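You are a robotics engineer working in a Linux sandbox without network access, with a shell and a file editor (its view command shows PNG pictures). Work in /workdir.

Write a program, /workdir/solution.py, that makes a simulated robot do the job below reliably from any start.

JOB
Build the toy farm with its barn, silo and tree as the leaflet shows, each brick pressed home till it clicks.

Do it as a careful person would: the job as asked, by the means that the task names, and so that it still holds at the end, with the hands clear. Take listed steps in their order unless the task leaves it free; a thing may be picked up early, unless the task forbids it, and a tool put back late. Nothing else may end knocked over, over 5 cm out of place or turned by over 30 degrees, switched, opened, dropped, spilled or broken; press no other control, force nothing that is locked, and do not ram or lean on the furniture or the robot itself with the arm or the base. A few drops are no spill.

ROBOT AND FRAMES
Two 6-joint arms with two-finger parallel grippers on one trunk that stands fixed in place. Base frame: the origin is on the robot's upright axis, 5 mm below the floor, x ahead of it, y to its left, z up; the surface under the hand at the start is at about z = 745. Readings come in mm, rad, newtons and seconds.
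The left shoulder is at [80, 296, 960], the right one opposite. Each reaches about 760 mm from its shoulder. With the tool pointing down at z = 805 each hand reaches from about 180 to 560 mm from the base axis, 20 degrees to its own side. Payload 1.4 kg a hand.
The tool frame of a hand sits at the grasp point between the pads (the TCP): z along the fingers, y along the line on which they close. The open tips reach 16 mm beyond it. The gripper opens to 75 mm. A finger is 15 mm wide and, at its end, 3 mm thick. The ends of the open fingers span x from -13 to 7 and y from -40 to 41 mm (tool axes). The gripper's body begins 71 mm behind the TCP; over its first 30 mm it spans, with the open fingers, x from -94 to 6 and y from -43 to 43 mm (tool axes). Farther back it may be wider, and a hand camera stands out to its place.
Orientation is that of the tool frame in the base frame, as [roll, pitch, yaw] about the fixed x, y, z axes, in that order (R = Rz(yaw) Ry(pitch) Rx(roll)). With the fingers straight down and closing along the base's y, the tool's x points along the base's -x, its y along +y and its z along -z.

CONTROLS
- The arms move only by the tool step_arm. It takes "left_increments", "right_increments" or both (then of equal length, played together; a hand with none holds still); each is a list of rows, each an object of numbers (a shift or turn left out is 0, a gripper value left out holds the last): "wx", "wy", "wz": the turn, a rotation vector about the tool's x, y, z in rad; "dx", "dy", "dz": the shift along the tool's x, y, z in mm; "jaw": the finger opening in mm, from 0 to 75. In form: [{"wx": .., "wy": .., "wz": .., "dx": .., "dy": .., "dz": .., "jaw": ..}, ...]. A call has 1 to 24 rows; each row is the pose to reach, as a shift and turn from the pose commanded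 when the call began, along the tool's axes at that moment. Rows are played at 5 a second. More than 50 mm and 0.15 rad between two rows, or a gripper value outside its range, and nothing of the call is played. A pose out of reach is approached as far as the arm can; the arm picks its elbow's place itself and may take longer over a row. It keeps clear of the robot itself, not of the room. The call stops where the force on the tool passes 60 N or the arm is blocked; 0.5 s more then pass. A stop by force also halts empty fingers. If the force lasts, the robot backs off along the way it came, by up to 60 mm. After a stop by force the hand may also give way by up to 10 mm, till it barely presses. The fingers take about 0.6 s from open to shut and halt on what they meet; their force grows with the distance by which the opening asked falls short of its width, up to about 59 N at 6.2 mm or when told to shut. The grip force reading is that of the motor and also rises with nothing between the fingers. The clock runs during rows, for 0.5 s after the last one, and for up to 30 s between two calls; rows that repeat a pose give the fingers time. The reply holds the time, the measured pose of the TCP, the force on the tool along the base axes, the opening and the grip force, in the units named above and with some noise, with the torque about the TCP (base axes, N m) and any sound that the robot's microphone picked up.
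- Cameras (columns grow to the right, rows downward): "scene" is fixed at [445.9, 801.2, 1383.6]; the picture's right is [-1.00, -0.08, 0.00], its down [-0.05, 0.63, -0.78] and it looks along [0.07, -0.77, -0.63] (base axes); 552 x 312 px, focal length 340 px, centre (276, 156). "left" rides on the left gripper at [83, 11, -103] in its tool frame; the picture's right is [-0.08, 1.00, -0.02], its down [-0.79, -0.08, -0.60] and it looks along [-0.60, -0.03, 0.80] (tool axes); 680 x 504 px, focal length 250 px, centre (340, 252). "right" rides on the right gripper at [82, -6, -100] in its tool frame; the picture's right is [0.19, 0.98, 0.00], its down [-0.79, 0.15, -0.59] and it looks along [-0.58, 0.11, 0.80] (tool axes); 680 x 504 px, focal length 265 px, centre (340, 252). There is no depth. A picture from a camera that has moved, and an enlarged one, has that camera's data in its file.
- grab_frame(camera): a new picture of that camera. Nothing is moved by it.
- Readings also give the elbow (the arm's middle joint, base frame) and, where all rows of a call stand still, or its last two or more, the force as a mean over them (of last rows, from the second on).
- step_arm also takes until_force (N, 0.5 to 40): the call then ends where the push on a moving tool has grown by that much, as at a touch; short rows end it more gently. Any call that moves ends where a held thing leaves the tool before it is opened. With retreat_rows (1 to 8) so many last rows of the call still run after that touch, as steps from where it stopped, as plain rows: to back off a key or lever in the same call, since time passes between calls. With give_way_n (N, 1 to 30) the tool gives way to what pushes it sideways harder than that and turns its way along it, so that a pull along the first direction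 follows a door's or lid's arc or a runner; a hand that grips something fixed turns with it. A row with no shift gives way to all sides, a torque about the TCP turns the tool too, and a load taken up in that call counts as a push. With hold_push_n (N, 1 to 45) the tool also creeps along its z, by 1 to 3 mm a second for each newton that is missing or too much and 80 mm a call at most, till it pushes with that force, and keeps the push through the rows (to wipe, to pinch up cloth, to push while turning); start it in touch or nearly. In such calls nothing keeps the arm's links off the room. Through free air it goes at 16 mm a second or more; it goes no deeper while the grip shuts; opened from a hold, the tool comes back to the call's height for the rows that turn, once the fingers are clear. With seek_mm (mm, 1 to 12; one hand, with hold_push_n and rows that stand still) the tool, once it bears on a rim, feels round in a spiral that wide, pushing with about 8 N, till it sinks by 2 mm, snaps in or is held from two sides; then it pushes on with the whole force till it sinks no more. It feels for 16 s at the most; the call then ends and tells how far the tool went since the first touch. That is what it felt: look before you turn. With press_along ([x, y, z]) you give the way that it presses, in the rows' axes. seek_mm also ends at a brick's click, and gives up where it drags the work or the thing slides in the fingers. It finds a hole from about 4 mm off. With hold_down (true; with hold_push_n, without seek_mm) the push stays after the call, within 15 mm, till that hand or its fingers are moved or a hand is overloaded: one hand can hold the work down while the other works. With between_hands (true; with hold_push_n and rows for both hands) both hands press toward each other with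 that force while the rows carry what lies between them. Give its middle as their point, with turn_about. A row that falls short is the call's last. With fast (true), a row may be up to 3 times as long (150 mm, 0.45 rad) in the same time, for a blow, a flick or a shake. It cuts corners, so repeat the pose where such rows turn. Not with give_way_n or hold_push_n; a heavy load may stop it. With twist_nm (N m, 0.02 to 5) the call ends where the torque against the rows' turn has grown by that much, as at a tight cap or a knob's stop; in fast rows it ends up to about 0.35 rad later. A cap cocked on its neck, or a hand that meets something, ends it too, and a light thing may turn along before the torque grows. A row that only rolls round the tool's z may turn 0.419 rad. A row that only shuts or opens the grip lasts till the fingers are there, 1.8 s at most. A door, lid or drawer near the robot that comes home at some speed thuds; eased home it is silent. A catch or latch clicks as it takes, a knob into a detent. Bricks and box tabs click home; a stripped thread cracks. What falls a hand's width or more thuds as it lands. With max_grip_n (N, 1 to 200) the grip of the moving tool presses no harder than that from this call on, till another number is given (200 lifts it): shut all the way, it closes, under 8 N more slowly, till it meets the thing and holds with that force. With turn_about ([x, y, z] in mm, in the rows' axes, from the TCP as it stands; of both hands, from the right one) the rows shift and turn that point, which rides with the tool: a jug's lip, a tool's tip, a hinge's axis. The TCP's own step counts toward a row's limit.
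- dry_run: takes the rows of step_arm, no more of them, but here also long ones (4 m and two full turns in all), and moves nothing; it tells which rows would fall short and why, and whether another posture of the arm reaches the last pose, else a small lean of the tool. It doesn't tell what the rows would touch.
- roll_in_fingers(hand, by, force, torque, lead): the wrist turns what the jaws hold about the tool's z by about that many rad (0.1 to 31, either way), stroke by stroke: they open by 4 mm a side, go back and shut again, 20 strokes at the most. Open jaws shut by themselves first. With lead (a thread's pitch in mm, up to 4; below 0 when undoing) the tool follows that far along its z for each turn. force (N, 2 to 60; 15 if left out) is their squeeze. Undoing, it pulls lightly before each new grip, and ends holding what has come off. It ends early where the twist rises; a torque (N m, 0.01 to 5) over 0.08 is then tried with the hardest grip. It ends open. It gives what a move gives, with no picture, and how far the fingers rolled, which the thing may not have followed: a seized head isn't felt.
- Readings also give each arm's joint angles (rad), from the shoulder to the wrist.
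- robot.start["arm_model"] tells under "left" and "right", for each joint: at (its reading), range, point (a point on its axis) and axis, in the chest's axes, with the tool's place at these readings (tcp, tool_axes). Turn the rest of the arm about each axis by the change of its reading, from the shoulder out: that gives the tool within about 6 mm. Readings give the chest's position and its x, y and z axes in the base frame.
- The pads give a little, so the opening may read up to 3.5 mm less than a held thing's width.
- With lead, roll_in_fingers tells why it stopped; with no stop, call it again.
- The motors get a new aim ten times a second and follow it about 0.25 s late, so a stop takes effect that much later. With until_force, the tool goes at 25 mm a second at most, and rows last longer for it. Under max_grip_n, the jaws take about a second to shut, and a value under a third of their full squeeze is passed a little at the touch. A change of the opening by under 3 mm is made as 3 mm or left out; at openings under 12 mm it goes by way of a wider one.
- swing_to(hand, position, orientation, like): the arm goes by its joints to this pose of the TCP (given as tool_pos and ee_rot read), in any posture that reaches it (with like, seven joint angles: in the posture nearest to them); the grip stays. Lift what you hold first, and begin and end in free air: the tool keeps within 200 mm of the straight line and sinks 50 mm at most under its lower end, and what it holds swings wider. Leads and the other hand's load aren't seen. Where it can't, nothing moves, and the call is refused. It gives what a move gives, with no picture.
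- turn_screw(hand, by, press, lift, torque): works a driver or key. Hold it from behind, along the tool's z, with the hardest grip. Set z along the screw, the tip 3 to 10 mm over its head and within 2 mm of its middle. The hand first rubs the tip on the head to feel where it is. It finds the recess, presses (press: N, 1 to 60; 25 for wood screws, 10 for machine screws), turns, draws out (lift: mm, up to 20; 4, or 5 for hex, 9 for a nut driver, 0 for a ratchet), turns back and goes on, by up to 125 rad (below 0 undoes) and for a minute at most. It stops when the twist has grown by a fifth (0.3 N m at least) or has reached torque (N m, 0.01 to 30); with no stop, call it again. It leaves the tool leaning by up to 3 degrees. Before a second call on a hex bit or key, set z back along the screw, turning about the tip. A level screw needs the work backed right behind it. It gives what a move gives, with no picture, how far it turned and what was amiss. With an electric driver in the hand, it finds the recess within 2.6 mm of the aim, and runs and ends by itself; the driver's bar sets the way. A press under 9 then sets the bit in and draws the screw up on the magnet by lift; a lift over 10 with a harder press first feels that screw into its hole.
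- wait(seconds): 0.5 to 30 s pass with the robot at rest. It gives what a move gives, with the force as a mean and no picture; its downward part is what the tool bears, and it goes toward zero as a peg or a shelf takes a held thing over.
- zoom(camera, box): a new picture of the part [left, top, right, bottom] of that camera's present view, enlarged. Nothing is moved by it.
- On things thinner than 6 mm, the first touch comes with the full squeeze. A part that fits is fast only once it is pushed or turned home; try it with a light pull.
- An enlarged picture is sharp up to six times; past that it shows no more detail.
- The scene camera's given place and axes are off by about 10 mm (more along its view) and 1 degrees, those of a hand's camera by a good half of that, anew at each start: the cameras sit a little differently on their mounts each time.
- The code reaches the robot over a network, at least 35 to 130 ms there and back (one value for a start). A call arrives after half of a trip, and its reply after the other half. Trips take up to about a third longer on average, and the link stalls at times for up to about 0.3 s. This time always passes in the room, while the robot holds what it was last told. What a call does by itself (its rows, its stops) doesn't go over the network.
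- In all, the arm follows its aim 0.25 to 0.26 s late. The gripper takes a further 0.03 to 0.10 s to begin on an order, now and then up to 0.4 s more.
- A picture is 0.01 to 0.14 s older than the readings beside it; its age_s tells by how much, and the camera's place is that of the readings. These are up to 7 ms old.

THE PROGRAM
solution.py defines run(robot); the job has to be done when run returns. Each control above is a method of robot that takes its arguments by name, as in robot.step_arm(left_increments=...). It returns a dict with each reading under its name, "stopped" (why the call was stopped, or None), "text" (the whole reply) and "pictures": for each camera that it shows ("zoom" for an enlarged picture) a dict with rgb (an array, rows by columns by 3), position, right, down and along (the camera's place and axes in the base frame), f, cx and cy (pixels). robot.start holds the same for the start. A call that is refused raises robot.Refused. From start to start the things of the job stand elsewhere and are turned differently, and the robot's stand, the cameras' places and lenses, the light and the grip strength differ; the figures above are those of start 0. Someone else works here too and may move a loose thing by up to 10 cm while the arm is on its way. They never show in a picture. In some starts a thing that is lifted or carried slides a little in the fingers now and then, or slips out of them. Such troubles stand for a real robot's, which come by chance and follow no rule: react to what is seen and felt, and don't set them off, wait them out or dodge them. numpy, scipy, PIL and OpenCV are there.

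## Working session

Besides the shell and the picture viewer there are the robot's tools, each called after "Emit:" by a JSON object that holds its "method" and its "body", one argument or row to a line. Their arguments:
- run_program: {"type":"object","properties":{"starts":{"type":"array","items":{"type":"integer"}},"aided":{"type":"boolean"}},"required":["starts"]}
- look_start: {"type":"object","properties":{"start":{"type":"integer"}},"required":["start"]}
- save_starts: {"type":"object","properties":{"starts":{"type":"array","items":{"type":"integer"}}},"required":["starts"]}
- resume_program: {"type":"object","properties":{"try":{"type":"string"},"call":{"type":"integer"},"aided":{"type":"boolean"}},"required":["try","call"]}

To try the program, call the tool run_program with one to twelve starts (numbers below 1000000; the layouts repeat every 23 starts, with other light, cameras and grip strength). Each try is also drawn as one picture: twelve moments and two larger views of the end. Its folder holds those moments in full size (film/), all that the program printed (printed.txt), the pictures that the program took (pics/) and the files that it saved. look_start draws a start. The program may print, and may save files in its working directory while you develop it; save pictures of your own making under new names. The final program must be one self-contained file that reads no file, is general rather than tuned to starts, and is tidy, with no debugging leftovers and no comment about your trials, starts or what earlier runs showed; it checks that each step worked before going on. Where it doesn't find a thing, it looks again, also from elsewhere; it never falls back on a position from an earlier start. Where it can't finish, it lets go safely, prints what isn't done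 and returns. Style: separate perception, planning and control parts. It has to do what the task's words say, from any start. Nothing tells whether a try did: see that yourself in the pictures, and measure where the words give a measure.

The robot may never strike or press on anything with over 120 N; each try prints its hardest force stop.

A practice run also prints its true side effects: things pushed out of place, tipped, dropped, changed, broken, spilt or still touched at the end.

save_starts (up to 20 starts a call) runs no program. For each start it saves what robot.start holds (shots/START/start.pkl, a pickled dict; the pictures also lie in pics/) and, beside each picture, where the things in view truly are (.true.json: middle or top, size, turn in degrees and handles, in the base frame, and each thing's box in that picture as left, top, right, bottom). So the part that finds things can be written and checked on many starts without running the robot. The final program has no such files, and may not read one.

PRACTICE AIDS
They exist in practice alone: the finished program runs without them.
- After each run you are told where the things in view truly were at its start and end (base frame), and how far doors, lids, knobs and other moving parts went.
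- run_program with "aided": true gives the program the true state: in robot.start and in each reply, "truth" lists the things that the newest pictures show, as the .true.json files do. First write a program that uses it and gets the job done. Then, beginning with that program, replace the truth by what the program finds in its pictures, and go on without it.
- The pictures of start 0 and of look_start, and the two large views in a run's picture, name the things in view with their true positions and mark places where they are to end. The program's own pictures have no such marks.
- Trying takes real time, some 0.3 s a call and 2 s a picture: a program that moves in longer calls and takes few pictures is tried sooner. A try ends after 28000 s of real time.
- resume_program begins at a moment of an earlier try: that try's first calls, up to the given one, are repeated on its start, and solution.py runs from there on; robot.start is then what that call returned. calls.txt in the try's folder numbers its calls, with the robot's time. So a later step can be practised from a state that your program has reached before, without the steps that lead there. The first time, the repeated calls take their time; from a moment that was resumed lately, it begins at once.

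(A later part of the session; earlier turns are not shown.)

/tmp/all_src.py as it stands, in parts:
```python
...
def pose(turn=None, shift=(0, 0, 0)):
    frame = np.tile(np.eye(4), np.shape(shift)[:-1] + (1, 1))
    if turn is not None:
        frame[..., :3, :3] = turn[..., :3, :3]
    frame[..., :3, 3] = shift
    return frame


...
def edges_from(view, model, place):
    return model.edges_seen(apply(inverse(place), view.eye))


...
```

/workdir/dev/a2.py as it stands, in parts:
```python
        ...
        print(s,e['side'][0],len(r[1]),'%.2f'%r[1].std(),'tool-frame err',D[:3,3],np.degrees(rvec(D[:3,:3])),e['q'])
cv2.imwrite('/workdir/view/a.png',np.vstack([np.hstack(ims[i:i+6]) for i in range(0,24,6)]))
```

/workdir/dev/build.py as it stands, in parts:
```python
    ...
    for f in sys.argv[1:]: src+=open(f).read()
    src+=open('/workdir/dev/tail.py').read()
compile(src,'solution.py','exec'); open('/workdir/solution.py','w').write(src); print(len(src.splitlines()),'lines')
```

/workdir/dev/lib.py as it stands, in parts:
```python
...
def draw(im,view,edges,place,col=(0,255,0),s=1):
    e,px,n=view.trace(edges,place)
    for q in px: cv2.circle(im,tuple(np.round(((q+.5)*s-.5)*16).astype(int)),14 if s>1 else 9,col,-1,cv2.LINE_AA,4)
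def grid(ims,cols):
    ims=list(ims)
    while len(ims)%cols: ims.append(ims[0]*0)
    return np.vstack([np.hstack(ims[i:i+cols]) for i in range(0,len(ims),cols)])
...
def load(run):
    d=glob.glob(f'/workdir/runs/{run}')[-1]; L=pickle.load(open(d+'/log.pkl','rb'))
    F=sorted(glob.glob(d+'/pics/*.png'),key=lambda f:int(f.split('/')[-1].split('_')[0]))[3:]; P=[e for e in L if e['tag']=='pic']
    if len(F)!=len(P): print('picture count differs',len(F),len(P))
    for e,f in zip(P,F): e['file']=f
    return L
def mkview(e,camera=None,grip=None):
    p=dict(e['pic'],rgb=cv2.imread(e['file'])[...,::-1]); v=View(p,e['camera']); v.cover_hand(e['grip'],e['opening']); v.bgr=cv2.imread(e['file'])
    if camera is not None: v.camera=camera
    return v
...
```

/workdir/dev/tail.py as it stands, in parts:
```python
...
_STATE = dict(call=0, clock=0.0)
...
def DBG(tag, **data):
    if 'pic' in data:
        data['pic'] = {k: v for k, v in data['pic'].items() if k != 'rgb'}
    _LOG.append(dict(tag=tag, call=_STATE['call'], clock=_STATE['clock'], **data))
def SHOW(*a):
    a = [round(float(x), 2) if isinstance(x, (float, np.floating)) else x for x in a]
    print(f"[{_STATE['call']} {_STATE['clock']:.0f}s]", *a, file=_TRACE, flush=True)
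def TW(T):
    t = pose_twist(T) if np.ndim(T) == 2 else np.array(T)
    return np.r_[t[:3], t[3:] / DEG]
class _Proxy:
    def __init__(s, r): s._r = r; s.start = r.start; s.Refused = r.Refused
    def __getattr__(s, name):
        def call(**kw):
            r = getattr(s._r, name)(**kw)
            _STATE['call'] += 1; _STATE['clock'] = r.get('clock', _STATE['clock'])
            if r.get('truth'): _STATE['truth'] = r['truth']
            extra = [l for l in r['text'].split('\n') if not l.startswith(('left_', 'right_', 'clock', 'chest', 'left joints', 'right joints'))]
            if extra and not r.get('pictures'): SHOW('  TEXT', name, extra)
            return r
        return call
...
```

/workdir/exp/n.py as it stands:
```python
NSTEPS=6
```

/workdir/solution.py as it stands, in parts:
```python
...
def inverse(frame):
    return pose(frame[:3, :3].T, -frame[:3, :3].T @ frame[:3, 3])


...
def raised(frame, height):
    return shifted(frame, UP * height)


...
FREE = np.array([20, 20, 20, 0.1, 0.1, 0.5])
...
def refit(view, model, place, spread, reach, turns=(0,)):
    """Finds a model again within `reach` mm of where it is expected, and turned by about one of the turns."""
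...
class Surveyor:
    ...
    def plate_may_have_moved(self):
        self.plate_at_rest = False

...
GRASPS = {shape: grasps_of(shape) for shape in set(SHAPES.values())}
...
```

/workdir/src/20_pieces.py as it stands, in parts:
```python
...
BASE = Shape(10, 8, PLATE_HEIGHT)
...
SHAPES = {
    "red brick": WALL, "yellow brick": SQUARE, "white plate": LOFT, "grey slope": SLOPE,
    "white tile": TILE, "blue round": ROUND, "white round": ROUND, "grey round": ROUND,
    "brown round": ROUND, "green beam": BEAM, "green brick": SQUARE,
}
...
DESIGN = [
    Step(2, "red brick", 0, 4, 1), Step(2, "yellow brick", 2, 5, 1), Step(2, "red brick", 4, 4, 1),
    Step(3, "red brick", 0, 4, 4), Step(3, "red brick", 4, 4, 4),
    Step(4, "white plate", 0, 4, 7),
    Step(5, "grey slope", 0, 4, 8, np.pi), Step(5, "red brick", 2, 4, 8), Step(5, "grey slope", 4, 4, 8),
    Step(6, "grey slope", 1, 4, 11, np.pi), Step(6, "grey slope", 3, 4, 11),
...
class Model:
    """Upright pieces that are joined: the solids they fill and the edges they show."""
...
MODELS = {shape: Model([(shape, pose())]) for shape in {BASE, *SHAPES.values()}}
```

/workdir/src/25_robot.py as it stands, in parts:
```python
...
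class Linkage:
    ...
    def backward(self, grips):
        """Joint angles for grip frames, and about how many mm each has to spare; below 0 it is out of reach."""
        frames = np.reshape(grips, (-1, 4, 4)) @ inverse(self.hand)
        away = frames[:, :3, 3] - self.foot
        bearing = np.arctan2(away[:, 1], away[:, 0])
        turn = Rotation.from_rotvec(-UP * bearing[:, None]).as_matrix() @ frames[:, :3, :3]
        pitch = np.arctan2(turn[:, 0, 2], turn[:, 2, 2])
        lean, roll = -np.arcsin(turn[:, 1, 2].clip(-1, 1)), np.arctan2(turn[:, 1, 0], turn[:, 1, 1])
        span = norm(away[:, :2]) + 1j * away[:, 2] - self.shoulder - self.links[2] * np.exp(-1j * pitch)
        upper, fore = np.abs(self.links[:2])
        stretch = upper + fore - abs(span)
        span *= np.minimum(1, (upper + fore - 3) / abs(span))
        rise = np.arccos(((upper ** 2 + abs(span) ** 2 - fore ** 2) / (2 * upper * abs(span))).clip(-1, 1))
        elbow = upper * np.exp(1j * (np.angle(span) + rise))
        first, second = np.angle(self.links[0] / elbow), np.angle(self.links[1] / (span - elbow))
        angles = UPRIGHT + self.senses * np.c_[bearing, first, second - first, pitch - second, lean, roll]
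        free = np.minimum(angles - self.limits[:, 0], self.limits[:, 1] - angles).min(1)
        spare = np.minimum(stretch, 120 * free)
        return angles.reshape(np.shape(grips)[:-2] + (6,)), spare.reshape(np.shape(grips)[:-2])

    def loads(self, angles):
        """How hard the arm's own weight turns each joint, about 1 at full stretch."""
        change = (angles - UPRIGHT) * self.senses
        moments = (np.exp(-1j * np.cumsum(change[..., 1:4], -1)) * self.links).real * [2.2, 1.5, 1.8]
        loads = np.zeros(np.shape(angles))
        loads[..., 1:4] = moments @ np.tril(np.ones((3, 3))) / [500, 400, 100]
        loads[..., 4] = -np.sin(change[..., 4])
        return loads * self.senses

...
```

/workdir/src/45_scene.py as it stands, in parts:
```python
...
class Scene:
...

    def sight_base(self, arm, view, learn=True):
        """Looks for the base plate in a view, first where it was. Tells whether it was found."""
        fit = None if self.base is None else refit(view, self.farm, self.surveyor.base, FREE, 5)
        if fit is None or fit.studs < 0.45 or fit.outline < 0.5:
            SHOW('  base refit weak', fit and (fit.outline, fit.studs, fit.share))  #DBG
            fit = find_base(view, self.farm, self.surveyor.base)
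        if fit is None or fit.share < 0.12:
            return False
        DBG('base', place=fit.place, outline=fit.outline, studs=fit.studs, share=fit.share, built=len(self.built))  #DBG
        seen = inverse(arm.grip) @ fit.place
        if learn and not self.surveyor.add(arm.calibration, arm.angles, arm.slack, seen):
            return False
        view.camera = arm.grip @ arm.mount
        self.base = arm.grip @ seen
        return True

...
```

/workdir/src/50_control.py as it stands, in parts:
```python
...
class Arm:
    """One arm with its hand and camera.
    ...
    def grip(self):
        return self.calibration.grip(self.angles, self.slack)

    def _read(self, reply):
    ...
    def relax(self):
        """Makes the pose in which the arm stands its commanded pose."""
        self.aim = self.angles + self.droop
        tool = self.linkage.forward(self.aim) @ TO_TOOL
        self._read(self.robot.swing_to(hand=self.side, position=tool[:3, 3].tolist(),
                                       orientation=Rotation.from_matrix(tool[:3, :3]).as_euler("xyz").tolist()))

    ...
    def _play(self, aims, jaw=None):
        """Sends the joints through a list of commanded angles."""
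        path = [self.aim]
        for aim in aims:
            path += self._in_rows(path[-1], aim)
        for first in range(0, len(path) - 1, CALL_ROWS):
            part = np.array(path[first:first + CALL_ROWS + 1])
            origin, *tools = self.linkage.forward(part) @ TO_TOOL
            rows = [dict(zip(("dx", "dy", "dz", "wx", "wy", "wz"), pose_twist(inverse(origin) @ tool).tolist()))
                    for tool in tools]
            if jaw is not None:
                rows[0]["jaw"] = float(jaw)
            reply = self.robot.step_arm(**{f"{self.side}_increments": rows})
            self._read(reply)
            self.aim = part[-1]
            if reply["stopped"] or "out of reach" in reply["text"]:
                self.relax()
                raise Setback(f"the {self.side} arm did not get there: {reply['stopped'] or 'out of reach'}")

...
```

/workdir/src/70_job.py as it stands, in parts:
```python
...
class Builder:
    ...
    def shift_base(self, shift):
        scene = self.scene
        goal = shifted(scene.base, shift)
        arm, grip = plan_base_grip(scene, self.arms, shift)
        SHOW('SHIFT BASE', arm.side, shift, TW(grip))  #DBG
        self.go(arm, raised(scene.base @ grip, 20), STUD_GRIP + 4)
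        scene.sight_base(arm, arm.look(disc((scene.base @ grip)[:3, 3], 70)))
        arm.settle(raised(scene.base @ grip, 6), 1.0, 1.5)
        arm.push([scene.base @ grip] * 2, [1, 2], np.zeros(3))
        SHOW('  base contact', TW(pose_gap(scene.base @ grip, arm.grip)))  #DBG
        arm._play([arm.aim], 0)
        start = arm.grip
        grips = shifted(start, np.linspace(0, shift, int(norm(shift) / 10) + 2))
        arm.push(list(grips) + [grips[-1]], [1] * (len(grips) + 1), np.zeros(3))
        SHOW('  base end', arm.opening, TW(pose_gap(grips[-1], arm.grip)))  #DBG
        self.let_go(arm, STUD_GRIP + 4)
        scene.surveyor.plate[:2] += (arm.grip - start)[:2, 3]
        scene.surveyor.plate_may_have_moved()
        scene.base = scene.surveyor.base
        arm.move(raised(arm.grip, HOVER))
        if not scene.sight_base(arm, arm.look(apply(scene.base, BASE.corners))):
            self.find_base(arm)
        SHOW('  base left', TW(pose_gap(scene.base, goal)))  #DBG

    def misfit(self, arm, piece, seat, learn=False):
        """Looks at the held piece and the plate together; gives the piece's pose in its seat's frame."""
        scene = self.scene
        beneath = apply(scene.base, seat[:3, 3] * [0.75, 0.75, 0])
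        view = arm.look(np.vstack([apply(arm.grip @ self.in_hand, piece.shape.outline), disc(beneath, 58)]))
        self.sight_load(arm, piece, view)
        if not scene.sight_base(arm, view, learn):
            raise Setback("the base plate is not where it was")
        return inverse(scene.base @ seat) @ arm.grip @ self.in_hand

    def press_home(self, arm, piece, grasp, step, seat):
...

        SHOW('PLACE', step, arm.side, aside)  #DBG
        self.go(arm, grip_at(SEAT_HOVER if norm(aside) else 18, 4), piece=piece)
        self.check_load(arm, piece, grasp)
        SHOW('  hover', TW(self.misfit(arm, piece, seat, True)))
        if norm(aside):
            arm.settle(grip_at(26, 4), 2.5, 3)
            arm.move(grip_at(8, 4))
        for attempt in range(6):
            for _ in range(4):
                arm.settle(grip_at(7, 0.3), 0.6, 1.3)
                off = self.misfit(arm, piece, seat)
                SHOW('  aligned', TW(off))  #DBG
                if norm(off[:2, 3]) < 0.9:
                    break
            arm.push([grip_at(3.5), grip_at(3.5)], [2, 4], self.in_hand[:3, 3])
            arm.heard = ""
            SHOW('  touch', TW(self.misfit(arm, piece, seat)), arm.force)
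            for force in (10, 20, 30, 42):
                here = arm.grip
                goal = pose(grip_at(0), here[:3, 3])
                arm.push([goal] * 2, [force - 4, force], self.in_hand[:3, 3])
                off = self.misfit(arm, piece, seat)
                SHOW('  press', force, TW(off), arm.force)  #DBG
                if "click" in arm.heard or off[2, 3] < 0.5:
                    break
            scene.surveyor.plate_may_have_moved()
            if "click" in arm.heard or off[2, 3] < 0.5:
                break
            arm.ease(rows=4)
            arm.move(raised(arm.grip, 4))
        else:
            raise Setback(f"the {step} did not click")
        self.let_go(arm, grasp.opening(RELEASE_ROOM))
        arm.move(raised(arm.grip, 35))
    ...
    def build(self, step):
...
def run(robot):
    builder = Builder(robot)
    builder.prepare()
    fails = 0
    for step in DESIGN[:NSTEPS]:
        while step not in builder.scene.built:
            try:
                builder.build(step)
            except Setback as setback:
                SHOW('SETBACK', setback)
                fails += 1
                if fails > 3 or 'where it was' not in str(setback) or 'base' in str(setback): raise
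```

```bash
cd /workdir && cat src/60_planning.py; grep -n TEXT runs/012_start19/trace.txt | cut -c1-600; grep -E "touch|press|TEXT" runs/012_start22/trace.txt | cut -c1-200 | tail -22
```

```text
# ======================================================================================
# Planning
# ======================================================================================

LEAST_SPARE = 8.0
SHELF_FRONT = 150.0
GRASP_TILTS = np.array([8, 0, 16, -10, 24, 32, 39]) * DEG
STEEPEST_PRESS = 25 * DEG
HOVER = 42.0
SEAT_HOVER = 30.0
FINGER_ROOM = 18.0
RELEASE_ROOM = 8.0
EASY_REACH = 490.0
DRAG_HOVER = 25.0
STUD_GRIP = 3 * PITCH + 2 * STUD_RADIUS


@dataclass(eq=False)
class Grasp:
    """The grip frame in a piece's frame, and the piece's width between the fingers."""
    grip: np.ndarray
    width: float
    tilt: float
    cost: float

    def opening(self, room):
        return min(self.width + room, FULLY_OPEN)

    @property
    def hover(self):
        """From how high above the grasp the camera sees the piece steeply enough."""
        return HOVER + max(0.0, self.tilt / DEG - 20) * 1.5


def grasps_of(shape):
    """All the ways to take an upright piece by two of its sides."""
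    grasps = []
    turn = {"round": 15, "slope": 180}.get(shape.form, 90)
    depths = [(11.0, 0.0), (8.0, 1.0)] if shape.height > PLATE_HEIGHT else [(4.6, 0.0)]
    for heading, tilt, (depth, cost) in itertools.product(np.arange(0, 360, turn) * DEG, GRASP_TILTS, depths):
        width = 2 * shape.half[int(abs(np.cos(heading)) > 0.7)]
        if width > FULLY_OPEN - 10 or (shape is ROUND and cost):
            continue
        along = (depth / 2) * np.tan(tilt) * (tilt > 0) - depth / 6
        tip = direction(heading) * along + UP * (shape.height - depth + FINGER_FRONT * abs(np.sin(tilt)))
        tip[0] -= 2.0 * (shape is SLOPE)
        cost += ((tilt - GRASP_TILTS[0]) / (14 * DEG)) ** 2 + 1.5 * (width > 50)
        grasps.append(Grasp(hand_pose(tip, heading, tilt), width, tilt, cost))
    return grasps


GRASPS = {shape: grasps_of(shape) for shape in set(SHAPES.values())}


def reach_cost(arm, grips, table, lift=0.0):
    """How awkward grip frames are for an arm, also when lifted; infinite where it can't or shouldn't go."""
    cost = 0.0
    for frames in (grips, raised(grips, lift))[:1 + bool(np.any(lift))]:
        angles, spare = arm.calibration.angles(frames)
        shelf = (frames @ arm.mount)[..., 0, 3] < SHELF_FRONT
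        cost = np.maximum(cost, np.where((spare < LEAST_SPARE) | shelf, np.inf, (20 / spare.clip(1)) ** 2))
    return cost + 0.15 * angles[..., 5] ** 2


def hand_clearance(scene, arm, grips, opening, load=None, ignore=()):
    """The room that the hand, with the outline of its load, has in the tightest of some grip frames."""
    points = hand_points(opening, arm.mount)
    points = points if load is None else np.vstack([points, load])
    margins = np.tile(0.7 + 0.04 * norm(points[:, [0, 2]]), len(grips))
    points = np.vstack([apply(grip, points) for grip in grips])
    if (points[:, 2] - 2 * margins).min() < scene.table - 5:
        return -1.0
    return scene.clearance(points, margins, ignore)


def crowding_cost(scene, arm, grip, openings, ignore=()):
    """How tight it is for the hand to come straight down to a grip frame; infinite if it would touch."""
    grips = [raised(grip, height) for height in (0, 6, 14, 28)]
    room = min(hand_clearance(scene, arm, grips, opening, ignore=ignore) for opening in openings)
    return 4 / (room + 1) if room > 0 else np.inf


def route(scene, arm, goal, opening, load=None):
    """Joint angles that take the hand to a grip frame: up, across no higher than needed, and down."""
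    start, end = arm.angles, arm.calibration.angles(goal)[0]
    count = int(max(np.abs(end - start).max() / 0.1, norm(goal[:3, 3] - arm.grip[:3, 3]) / 32)) + 2
    shares = np.linspace(0, 1, count + 1)
    shares = 0.6 * shares + 0.2 * (1 - np.cos(np.pi * shares))
    across = arm.calibration.grip(start + shares[:, None] * (end - start))
    heights = across[[0, -1], 2, 3]
    for level in heights.max() + np.array([0, 12, 25, 45, 70, 100, 140]):
        across[:, 2, 3] = level
        up, down = (np.linspace(0, height - level, int(np.ceil((level - height) / 25)) + 1) for height in heights)
        grips = [raised(across[0], z) for z in up[-2::-1]] + list(across[1:]) + [raised(across[-1], z) for z in down[1:]]
        path = arm.calibration.angles(np.array(grips))[0]
        ends = arm.calibration.angles(across)[0]
        swept = arm.calibration.grip(np.linspace(ends[:-1], ends[1:], 3, endpoint=False).reshape(-1, 6))
        if hand_clearance(scene, arm, swept, opening, load) > min(9, norm(goal[:2, 3] - arm.grip[:2, 3]) / 10):
            break
    return path


def vantage(scene, arm, point, height, turn=0.0, tilt=10 * DEG):
    """A grip frame from which the camera sees a point clear of the fingers, as like the one asked for as can be."""
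    away = point - arm.linkage.foot
    options = sorted(itertools.product(np.arange(-90, 91, 15) * DEG, np.arange(-20, 46, 5) * DEG),
                     key=lambda option: abs(option[0] - turn) + 2 * abs(option[1] - tilt))
    for turn, tilt in options:
        heading = np.arctan2(away[1], away[0]) + turn
        grip = hand_pose(point + height * (UP - direction(heading) * np.tan(tilt + 16 * DEG)), heading, tilt)
        grip = grip @ pose(None, -arm.mount[:3, 3])
        if np.isfinite(reach_cost(arm, grip, scene.table)) and hand_clearance(scene, arm, [grip], FULLY_OPEN) > 10:
            return grip
    return None


def seats_of(step):
    """A step's seat, in each turn that leaves the piece looking the same."""
    return [step.seat @ flat_pose(0, 0, 0, yaw) for yaw in np.arange(0, 6.2, step.shape.period)]


def seatings(scene, arms, step):
    """For each arm and grasp that can press the step's piece home: the cost, and the seat in the plate's frame."""
    best = {}
    for arm, seat in itertools.product(arms, seats_of(step)):
        for grasp in GRASPS[step.shape]:
            grip = scene.base @ seat @ grasp.grip
            cost = 2 * reach_cost(arm, grip, scene.table, SEAT_HOVER) + grasp.cost
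            if grasp.tilt < STEEPEST_PRESS and cost < best.get((arm, grasp), [np.inf])[0]:
                cost += crowding_cost(scene, arm, grip, (grasp.width, grasp.opening(RELEASE_ROOM)))
                if cost < best.get((arm, grasp), [np.inf])[0]:
                    best[arm, grasp] = cost, seat
    return best


def takings(scene, arms, piece):
    """The cost of each arm and grasp that can take a piece where it lies."""
    costs = {}
    grasps = GRASPS[piece.shape]
    grips = piece.place @ np.array([grasp.grip for grasp in grasps])
    for arm in arms:
        reaches = reach_cost(arm, grips, scene.table, np.array([[grasp.hover] for grasp in grasps]))
        for grasp, grip, cost in zip(grasps, grips, reaches):
            if np.isfinite(cost):
                cost += crowding_cost(scene, arm, grip, [grasp.opening(FINGER_ROOM)], [piece])
            if np.isfinite(cost):
                costs[arm, grasp] = cost
    return costs


def plan_fetch(scene, arms, step, pieces):
    """The best way to take one of the pieces straight to its seat: piece, arm, grasp and seat, or None."""
    seats, plans = seatings(scene, arms, step), []
    for piece in pieces:
        for (arm, grasp), cost in takings(scene, arms, piece).items():
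            if (arm, grasp) in seats:
                seat_cost, seat = seats[arm, grasp]
                plans.append((cost + seat_cost + norm(piece.middle - scene.base[:3, 3]) / 300, (piece, arm, grasp, seat)))
    return min(plans, key=lambda plan: plan[0])[1] if plans else None


def inside_by(outline, points):
    """How far points lie inside the hull of an outline, seen from above; below 0 they are outside."""
    sides = ConvexHull(outline[:, :2]).equations
    return -(points[..., :2] @ sides[:, :2].T + sides[:, 2]).max(-1)


def free_spots(scene, piece, keep_clear):
    """Places on the table where a piece can be put down, and the room around each."""
    low, high = scene.ground.min(0), scene.ground.max(0)
    spots = np.mgrid[low[0]:high[0]:18, low[1]:high[1]:18].reshape(2, -1).T
    room = -inside_by(keep_clear, spots) - 8
    for other in scene.pieces:
        if other is not piece:
            room = np.minimum(room, norm(spots - other.middle[:2]) - other.shape.radius)
    room -= piece.shape.radius
    usable = (room > 8) & (inside_by(scene.ground, spots) > piece.shape.radius)
    return spots[usable], room[usable]


def plan_ferry(scene, arms, piece, onward, keep_clear):
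    """A way to put a piece down where one of the onward grasps can take it: arm, grasp and place, or None.

    Failing that, the place is one that is easy to reach and near the middle between the arms.
    """
    takes = {key: cost + key[1].cost for key, cost in takings(scene, arms, piece).items()}
    spots, room = free_spots(scene, piece, keep_clear)
    if not takes or not len(spots):
        return None
    yaws = np.arange(0, 2 * np.pi, np.pi / 6)
    places = np.array([pose(rotation(UP * yaw), np.c_[spots, np.full(len(spots), scene.table)]) for yaw in yaws])

    def costs_at_places(options):
        chosen = varied(options)
        return chosen, np.array([options[arm, grasp] + reach_cost(arm, raised(places @ grasp.grip, grasp.hover), scene.table)
                                 for arm, grasp in chosen])

    choices, put = costs_at_places(takes)
    between = np.mean([arm.linkage.foot[:2] for arm in arms], 0) + [330, 0]
    detour = 30 + norm(spots - between) / 20 + 100 * (norm(spots - piece.middle[:2]) < 40)
    again = np.minimum(costs_at_places(onward)[1].min(0), detour) if onward else 0
    total = put + again + 40 / room + norm(spots - piece.middle[:2]) / 200
    for index in np.argsort(total, axis=None)[:1500]:
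        choice, *where = np.unravel_index(index, total.shape)
        (arm, grasp), place = choices[choice], places[tuple(where)]
        if np.isfinite(total.flat[index] + crowding_cost(scene, arm, place @ grasp.grip, [grasp.opening(FINGER_ROOM)], [piece])):
            SHOW('  ferry cost', total.flat[index])  #DBG
            return arm, grasp, place
    return None


def varied(options, most=24):
    """The cheapest options and an even choice of the others."""
    ranked = sorted(options, key=options.get)
    return ranked[:most // 2] + ranked[most // 2::max(1, len(ranked) * 2 // most)]


def plan_drag(scene, arms, piece):
    """A way to draw a piece nearer under the shut fingers: the arm and its first and last grip frame, or None."""
    plans = []
    for arm in arms:
        away = (piece.middle - arm.linkage.foot) * [1, 1, 0]
        bearing = np.arctan2(away[1], away[0])
        tip = apply(piece.place, UP * piece.shape.top - [6 * (piece.shape is SLOPE), 0, 0]) + 4 * unit(away)
        wanted = np.clip(norm(away) - EASY_REACH, 40, 200)
        for tilt, roll in itertools.product(np.arange(20, 66, 5) * DEG, np.array([-100, -70, 70, 100]) * DEG):
            first = hand_pose(tip + 2 * UP, bearing, tilt) @ flat_pose(0, 0, 0, roll)
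            cost = reach_cost(arm, first, scene.table, DRAG_HOVER) + 3 * tilt
            if np.isfinite(cost):
                plans += [(cost + abs(swerve) * 3 + (1 - share) * 8, arm, first, direction(bearing + swerve) * -wanted * share)
                          for swerve in np.arange(-60, 61, 15) * DEG for share in (1, 0.7, 0.4)]
    for _, arm, first, shift in sorted(plans, key=lambda plan: plan[0]):
        shifts = np.linspace(0, shift, int(norm(shift) / 10) + 2)
        trail = (apply(piece.place, piece.shape.skin) + shifts[2:, None]).reshape(-1, 3)
        if inside_by(scene.ground, piece.middle + shift) > 0 and scene.clearance(trail, np.full(len(trail), 6), [piece]) > 0:
            if hand_clearance(scene, arm, shifted(first, shifts), 0, ignore=[piece]) > 0:
                return arm, first, shifted(first, shift)
    return None


def plan_base_grip(scene, arms, shift):
    """An arm and a grip frame, in the plate's frame, that hold the bare plate by its studs all through a shift."""
    plans = []
    for arm, heading, tilt in itertools.product(arms, np.arange(4) * np.pi / 2, GRASP_TILTS):
        for ahead, aside in itertools.product((-2.5, -1.5, -0.5, 0.5, 1.5), (-2, -1, 0, 1, 2)):
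            point = (direction(heading) * ahead + direction(heading + np.pi / 2) * aside) * PITCH
            grip = hand_pose(point + UP * (BASE.height + FINGER_FRONT * abs(np.sin(tilt))), heading, tilt)
            ends = shifted(scene.base @ grip, np.array([0 * shift, shift]))
            plans.append((reach_cost(arm, ends, scene.table, HOVER).max() + norm(point) / 20 + 3 * abs(tilt), arm, grip))
    for cost, arm, grip in sorted(plans, key=lambda plan: plan[0]):
        grips = shifted(scene.base @ grip, np.linspace(0, shift, 12))
        if np.isfinite(cost) and hand_clearance(scene, arm, grips, STUD_GRIP + 4, ignore=[BASE]) > 0:
            return arm, grip
    return None


def plan_base_shift(scene, arms):
    """The shift of the base plate, as small as will do, after which the arms reach every seat with ease."""
    shifts = np.mgrid[-240:241:12, -240:241:12, :1].reshape(3, -1).T
    corners = apply(scene.base, BASE.corners)
    shifts = shifts[inside_by(scene.ground, corners + shifts[:, None]).min(1) > -5]
    bases = shifted(scene.base, shifts)[:, None]
    cost = norm(shifts) / 120 + 1.0 * (norm(shifts) > 0)
    worst = np.zeros(len(shifts))
    for step in scene.to_build:
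        grips = np.array([seat @ grasp.grip for seat in seats_of(step)[:1] for grasp in GRASPS[step.shape]
                          if grasp.cost < 0.5 and abs(grasp.grip[1, 1]) > (0.8 if step.shape is ROUND else 0.99)])
        easiest = np.min([reach_cost(arm, raised(bases @ grips, SEAT_HOVER), scene.table).min(1) for arm in arms], 0)
        worst = np.maximum(worst, easiest.clip(0, 50))
    cost += 2 * worst
    for index in np.argsort(cost)[:200]:
        cost[index] += 0.5 * len(pieces_in_way(scene, shifts[index])) - 100
    SHOW('base shift', shifts[cost.argmin()], 'worst', worst[cost.argmin()], 'unmoved', worst[norm(shifts) == 0])  #DBG
    return shifts[cost.argmin()]


def swept_by_base(scene, shift):
    corners = apply(scene.base, BASE.corners)
    return np.vstack([corners, corners + shift])


def pieces_in_way(scene, shift):
    if not norm(shift):
        return []
    swept = swept_by_base(scene, shift)
    return [piece for piece in scene.pieces if inside_by(swept, apply(piece.place, piece.shape.skin)).max() > -12]


def away_from_neighbours(scene, step):
    """A level unit vector in the plate's frame that leads away from pieces right beside the seat, or zero."""
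    beside = [step.seat[:3, 3] - other.seat[:3, 3] for other in scene.built]
    return unit(sum((gap * [1, 0, 0] for gap in beside if abs(gap[2]) < 1 and norm(gap) < 2.2 * PITCH), np.zeros(3)))


7:[17 28s]   TEXT step_arm ['left hand out of reach, approached as far as the arm can: row 5 (row 5: joint 4 at its end (1 is at the shoulder); short by 19.0 mm and 0.0 rad)']
[190 243s]   touch [ 0.4 -0.3  3.7 -0.  -0.   0.1] [-1.1  1.4  4.4]
[192 244s]   press 10 [ 0.3 -0.3  3.7 -0.   0.  -0. ] [ 1.7 -1.1 10.4]
[194 246s]   press 20 [ 0.3 -0.4  3.7 -0.1  0.1  0. ] [ 0.3 -0.3 17.4]
[196 247s]   press 30 [ 0.2 -0.3  3.6 -0.1  0.1 -0.1] [-0.7  0.6 27.3]
[198 248s]   press 42 [-23.7  72.2   3.7  -0.3   0.4  89.8] [ 0.1 -1.3 40.6]
[224 276s]   touch [-66.1 -25.5   3.9  -0.4   0.2 -90.1] [-0.6  0.2  1.9]
[226 279s]   press 10 [-12.3   4.1   3.9   0.1   1.2  86.4] [ 0.8 -0.9  7.1]
[228 282s]   press 20 [-113.7   -5.8    4.6   -1.5    1.6  -88.3] [ 1.6  2.7 19.2]
[230 286s]   press 30 [-19.6  -2.1   3.7   1.6  -0.2  88.8] [ 0.8 -2.2 26.5]
[232 289s]   press 42 [-15.9 -11.4   3.9  -0.5  -0.7   1.5] [ 1.9  3.8 41.6]
[261 318s]   touch [-10.1  65.    4.   -0.4  -0.7  87.9] [ 2.2 -1.4  4.2]
[263 321s]   press 10 [-19.7  -5.6   3.8   0.4   1.  -88.2] [ 0.  -0.6  7.9]
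[265 324s]   press 20 [-27.9   8.9   3.8  -0.1   1.   -1.2] [ 1.2 -1.5 19.1]
[267 326s]   press 30 [-27.8   8.9   3.7  -0.1   0.3  -0.9] [-2.2  0.3 28.4]
[269 327s]   press 42 [-27.9   8.9   3.7  -0.1   0.3  -0.9] [-3.6  2.1 39.3]
[290 346s]   touch [-47.8 -32.9   3.8  -0.   -0.7 -84.4] [-1.7  0.8  2.8]
[292 349s]   press 10 [-54.9  -8.2   3.7  -0.4   0.9  -3.5] [ 1.3 -0.4 10.8]
[294 350s]   press 20 [-54.2  -7.6   3.7  -0.3  -0.1  -0.8] [-1.6  0.8 19.1]
[296 352s]   press 30 [-54.3  -7.5   3.7  -0.1   0.5  -0.8] [-0.7  0.9 28.7]
[298 353s]   press 42 [-54.1  -7.6   3.9  -0.2   0.3  -0.5] [-2.2  1.4 42.1]
    return self.press_home(arm, piece, grasp, step, seat)
  File "solution.py", line 1691, in press_home
```

```bash
cd /workdir && cat > dev/v1.py <<'EOF'
from lib import *
L=load(sys.argv[1]); calls=[int(c) for c in sys.argv[2:]]
ims=[]
for i,e in enumerate(L):
    if e['tag']=='pic' and e['call'] in calls:
        v=mkview(e); im=cv2.resize(v.bgr,None,fx=1.4,fy=1.4,interpolation=cv2.INTER_CUBIC)
        ims.append(im.copy())
        for f in L[i+1:]:
            if f['tag']=='pic': break
            if f['tag']=='fit':
                m=MODELS[SHAPES[f['kind']]]; draw(im,v,edges_from(v,m,f['place']),f['place'],(0,255,0),1.4)
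            if f['tag']=='base':
                m=Model([(BASE,pose())]+[(s.shape,s.seat) for s in DESIGN[:f['built']]]); draw(im,v,edges_from(v,m,f['place']),f['place'],(0,0,255),1.4)
        ims.append(im)
cv2.imwrite('/workdir/view/a.png',grid(ims,2))
EOF
cd dev && python v1.py 012_start22 140 146
```

```text
(no output)
```

View /workdir/view/a.png

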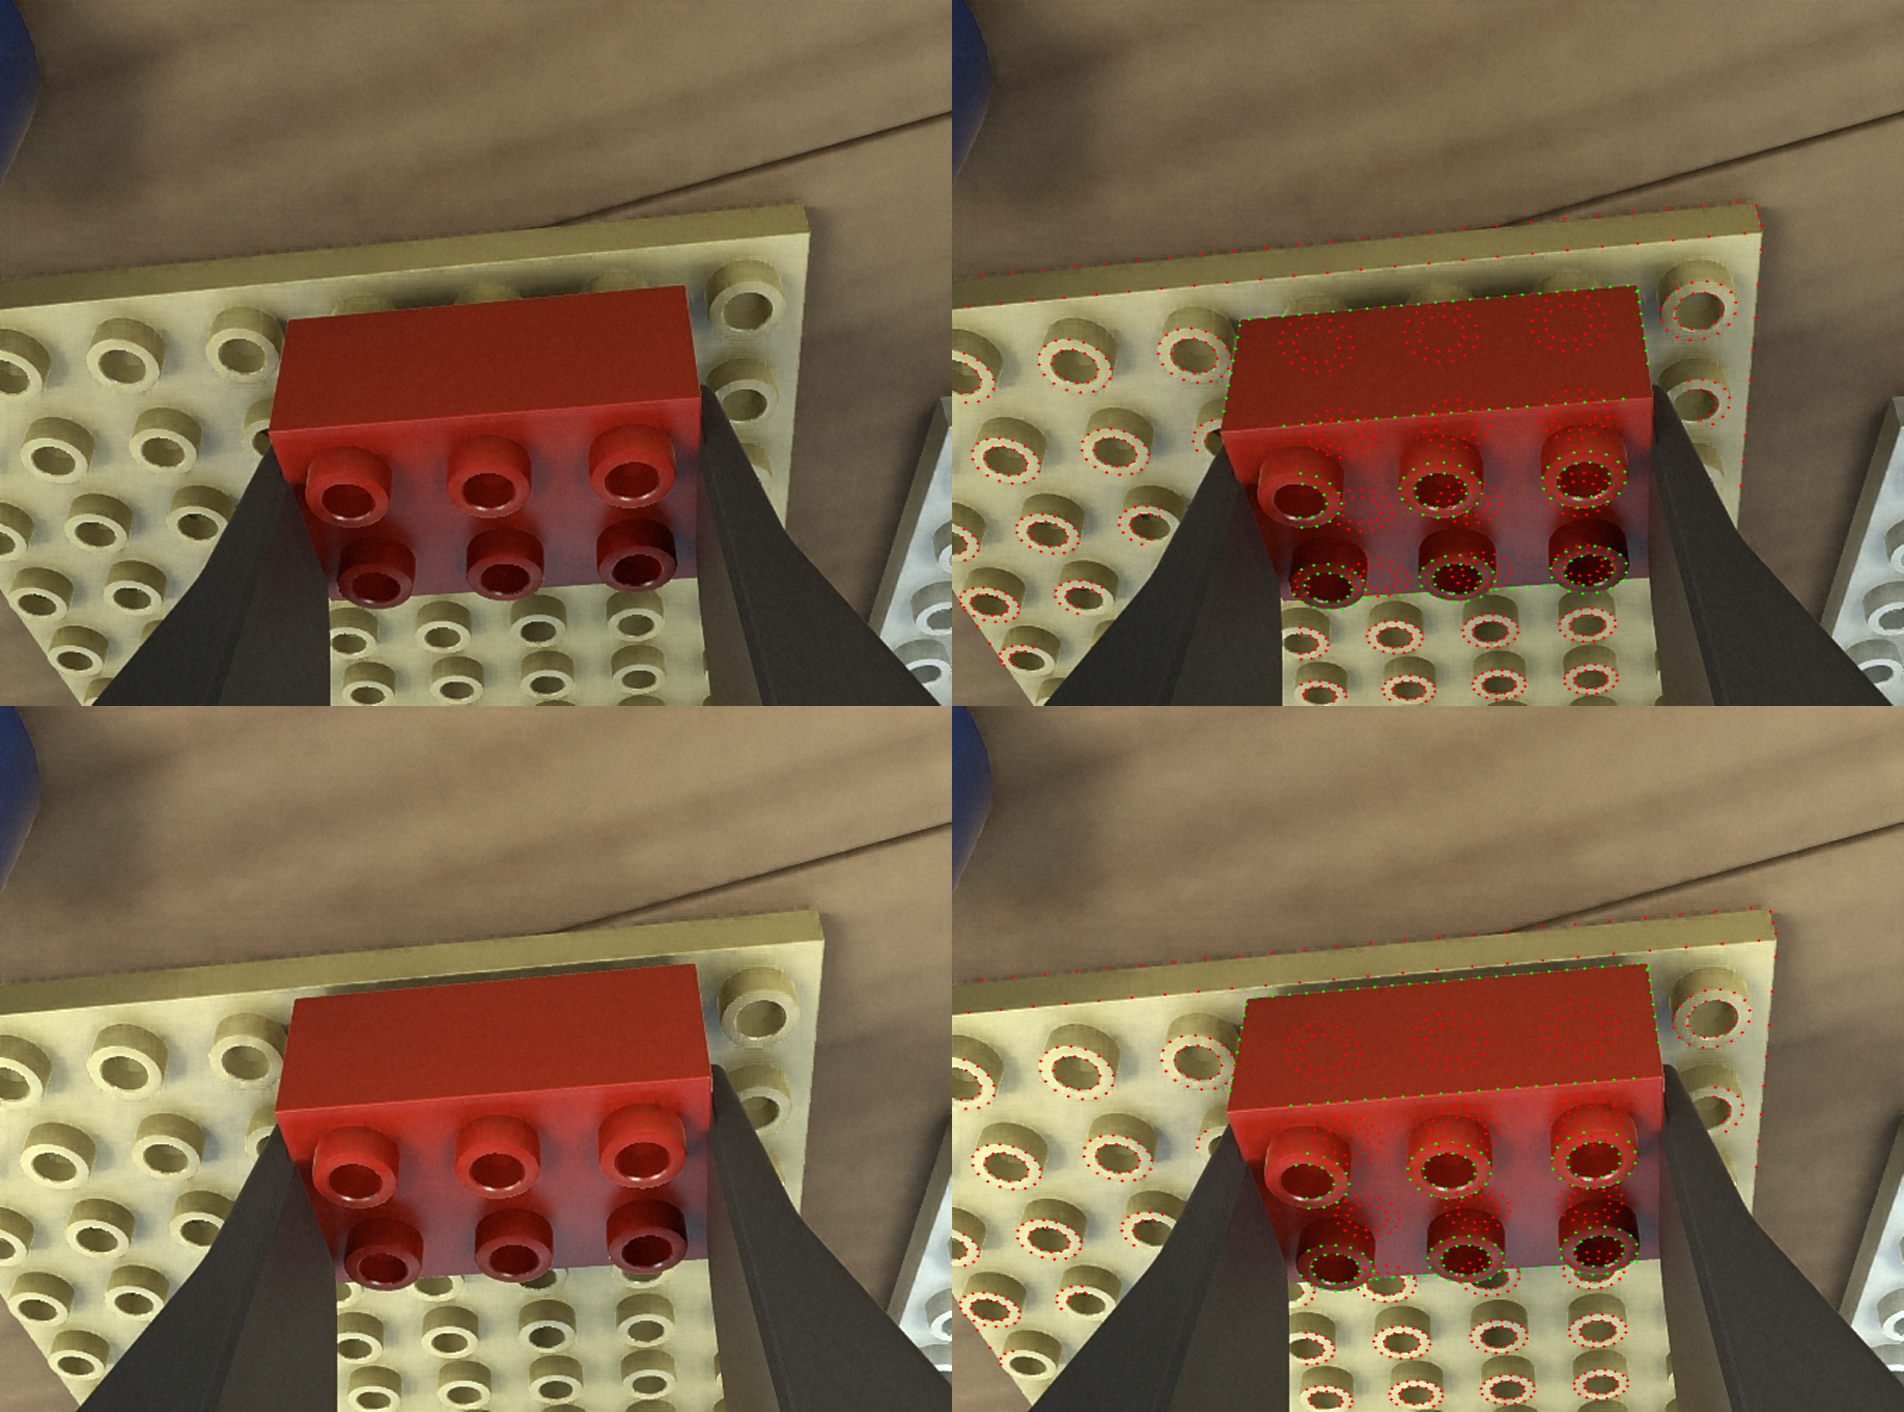

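```bash
cd /workdir/dev && python v1.py 012_start22 196 && sed -n 1,3p ../runs/012_start22/calls.txt | cut -c1-200; sed -n 139,143p ../runs/012_start22/calls.txt | cut -c1-200; ls ../runs/012_start22; python - <<'EOF'
import json
d=json.load(open('/workdir/shots/22/pics/000_left.true.json'))
print(d['things'][:3])
EOF
```

```text
1 0.8 s swing_to
2 1.7 s swing_to
3 5.4 s step_arm
139 196.1 s step_arm
140 196.2 s zoom
141 197.4 s step_arm
142 197.5 s zoom
143 198.7 s step_arm
calls.txt
film
film.png
log.pkl
pics
printed.txt
solution.py
trace.txt
[{'name': 'beige base plate', 'centre': [545.0, 112.0, 752.0], 'size': [160.0, 128.0, 11.0], 'yaw': -11.0, 'tilt': 0, 'foot_top_z': [747.0, 757.0], 'box': [135, 264, 220, 316]}, {'name': 'red two-by-three brick', 'centre': [477.0, 551.0, 758.0], 'size': [48.0, 32.0, 23.0], 'yaw': -76.0, 'tilt': 0, 'foot_top_z': [747.0, 770.0], 'box': [385, 229, 407, 255]}, {'name': 'red two-by-three brick', 'centre': [373.0, 351.0, 758.0], 'size': [48.0, 32.0, 23.0], 'yaw': 20.0, 'tilt': 0, 'foot_top_z': [747.0, 770.0], 'box': [249, 188, 288, 226]}]
```

View /workdir/view/a.png

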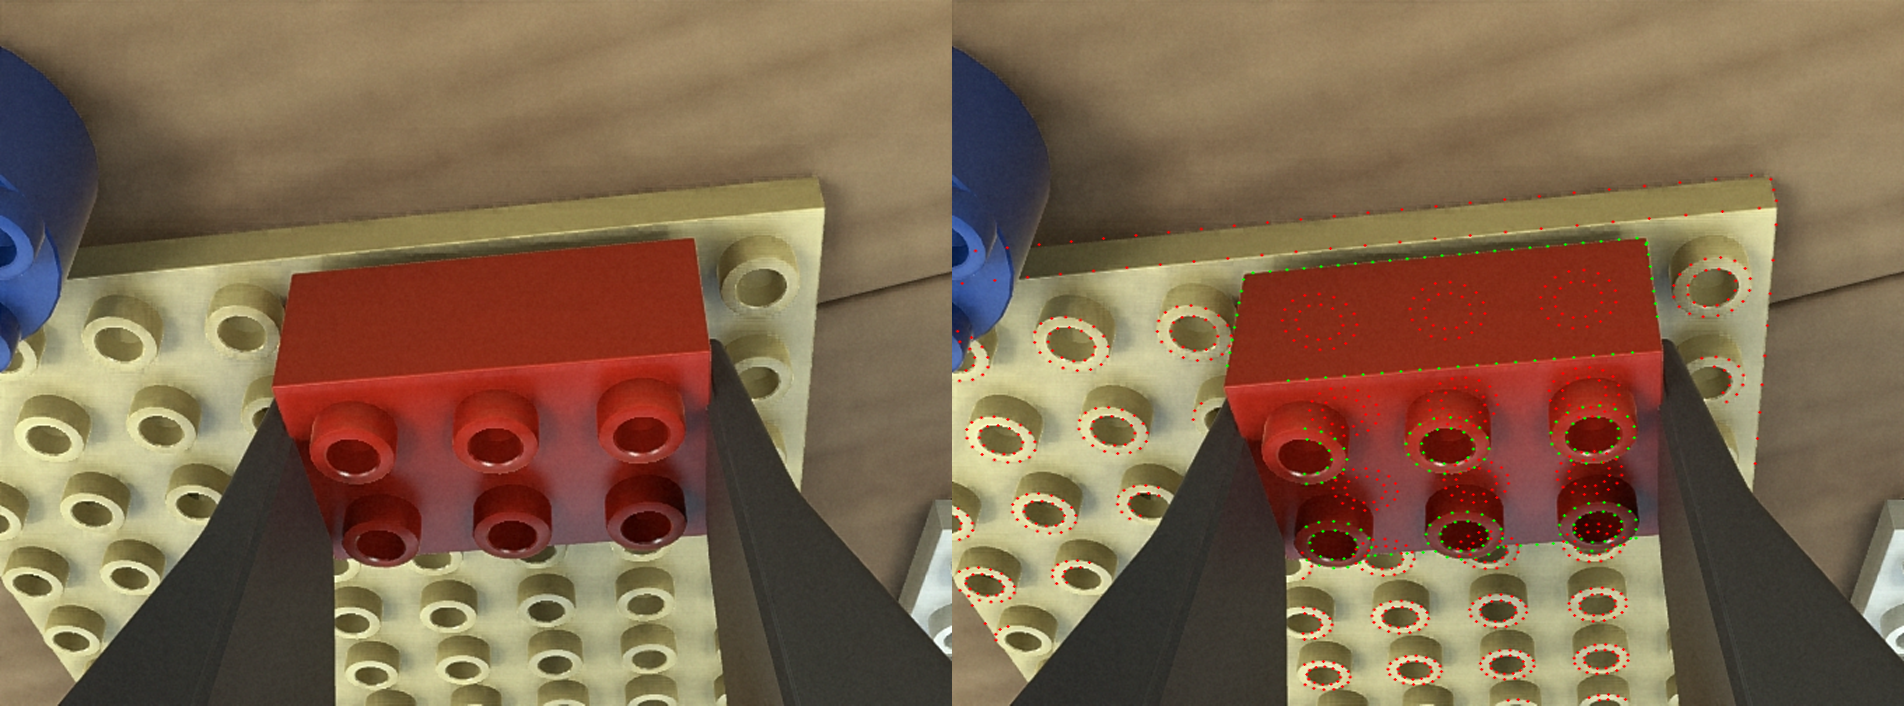

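```bash
cd /workdir && python - <<'EOF'
import re
def sub(f,a,b,n=1):
    s=open(f).read(); assert a in s,(f,a); open(f,'w').write(s.replace(a,b) if n==0 else s.replace(a,b,n))
sub('src/25_robot.py','''        spare = np.minimum(stretch, 120 * free)
''','''        angles, spare = self.within_limits(angles), np.minimum(stretch, 120 * free)
''')
sub('src/25_robot.py','''    def loads(self, angles):''','''    def within_limits(self, angles):
        return np.clip(angles, self.limits[:, 0] + 0.01, self.limits[:, 1] - 0.01)

    def loads(self, angles):''')
sub('src/50_control.py','''        for aim in aims:
''','''        for aim in self.linkage.within_limits(aims):
''')
sub('src/45_scene.py','''def sight_base(self, arm, view, learn=True):''','''def sight_base(self, arm, view, learn=True, guess=None):''')
sub('src/45_scene.py','''refit(view, self.farm, self.surveyor.base, FREE, 5)''','''refit(view, self.farm, self.surveyor.base if guess is None else guess, FREE, 5)''')
sub('src/70_job.py','''def misfit(self, arm, piece, seat, learn=False):''','''def misfit(self, arm, piece, seat, learn=False, last=None):''')
sub('src/70_job.py','''        if not scene.sight_base(arm, view, learn):
            raise''','''        guess = None if last is None else arm.grip @ self.in_hand @ inverse(seat @ last)
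        if not scene.sight_base(arm, view, learn, guess):
            raise''')
s=open('src/70_job.py').read()
a=s.index('            arm.heard = ""\n'); b=s.index('            scene.surveyor.plate_may_have_moved()\n            if "click"')
s=s[:a]+'''            arm.heard = ""
            off = self.misfit(arm, piece, seat)
            SHOW('  touch', TW(off), arm.force)
            CHECK(self, arm=arm, piece=piece, grasp=grasp, step=step, seat=seat, off=off)  #DBG
            arm._read(arm.robot.step_arm(**{f"{arm.side}_increments": [dict(dz=0.0)] * 4}, hold_push_n=45, seek_mm=3, press_along=(-arm.grip[2, :3]).tolist()))
            off = self.misfit(arm, piece, seat, last=raised(off, -2))
            SHOW('  sought', TW(off), arm.force)
            arm.relax()
            off = self.misfit(arm, piece, seat, last=off)
            SHOW('  relaxed', TW(off), arm.force)
'''+s[b:]
s=s.replace('for attempt in range(6):','for attempt in range(3):')
s=s.replace('''            try:
                builder.build(step)''','''            CHECK(builder)  #DBG
            try:
                builder.build(step)''')
open('src/70_job.py','w').write(s)
sub('dev/tail.py','class _Proxy:','''def _shared():
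    d = {f'shape{k}': v for k, v in dict(SHAPES, base=BASE).items()}
    d.update({f'step{i}': v for i, v in enumerate(DESIGN)})
    d.update({f'grasp{k}{i}': g for k, v in SHAPES.items() for i, g in enumerate(GRASPS[v])})
    d.update({f'class{k}': v for k, v in globals().items() if isinstance(v, type) and v.__module__ == Arm.__module__})
    return d
class _Pick(_pickle.Pickler):
    def persistent_id(s, o): return 'robot' if isinstance(o, _Proxy) else s.ids.get(id(o))
class _Unpick(_pickle.Unpickler):
    def persistent_load(s, k): return s.things[k]
def CHECK(builder, **more):
    with open(f"state_{_STATE['call']}.pkl", 'wb') as f:
        p = _Pick(f); p.ids = {id(v): k for k, v in _shared().items()}; p.dump(dict(builder=builder, call=_STATE['call'], **more))
def RESUME(robot):
    import io, base64, zlib
    u = _Unpick(io.BytesIO(zlib.decompress(base64.b64decode(_SAVED)))); u.things = dict(_shared(), robot=robot)
    d = u.load(); _STATE['call'] = d['call']
    return d
class _Proxy:''')
open('dev/build.py','w').write('''"""build.py [final | exp/file.py | runs/x/state_N.pkl ...]: concatenates src/ into solution.py"""
import glob,sys,base64,zlib
src=''.join(open(f).read() for f in sorted(glob.glob('/workdir/src/*.py')))
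if sys.argv[1:]==['final']:
    src=''.join(l for l in src.splitlines(True) if not l.rstrip().endswith('#DBG')).rstrip()+'\\n'
else:
    for f in sys.argv[1:]: src+=('_SAVED=%r\\n'%base64.b64encode(zlib.compress(open(f,'rb').read()))) if f.endswith('.pkl') else open(f).read()
    src+=open('/workdir/dev/tail.py').read()
compile(src,'solution.py','exec'); open('/workdir/solution.py','w').write(src); print(len(src.splitlines()),'lines')
''')
open('dev/ed.py','w').write('''def sub(f,a,b,n=1):
    f='/workdir/'+f; s=open(f).read(); assert a in s,(f,a); open(f,'w').write(s.replace(a,b) if n==0 else s.replace(a,b,n))
def between(f,a,b,new):
    f='/workdir/'+f; s=open(f).read(); i=s.index(a); j=s.index(b,i) if b else len(s); open(f,'w').write(s[:i]+new+s[j:])
''')
EOF
echo "NSTEPS=5" > exp/n.py; python dev/build.py exp/n.py
```

```text
1810 lines
```

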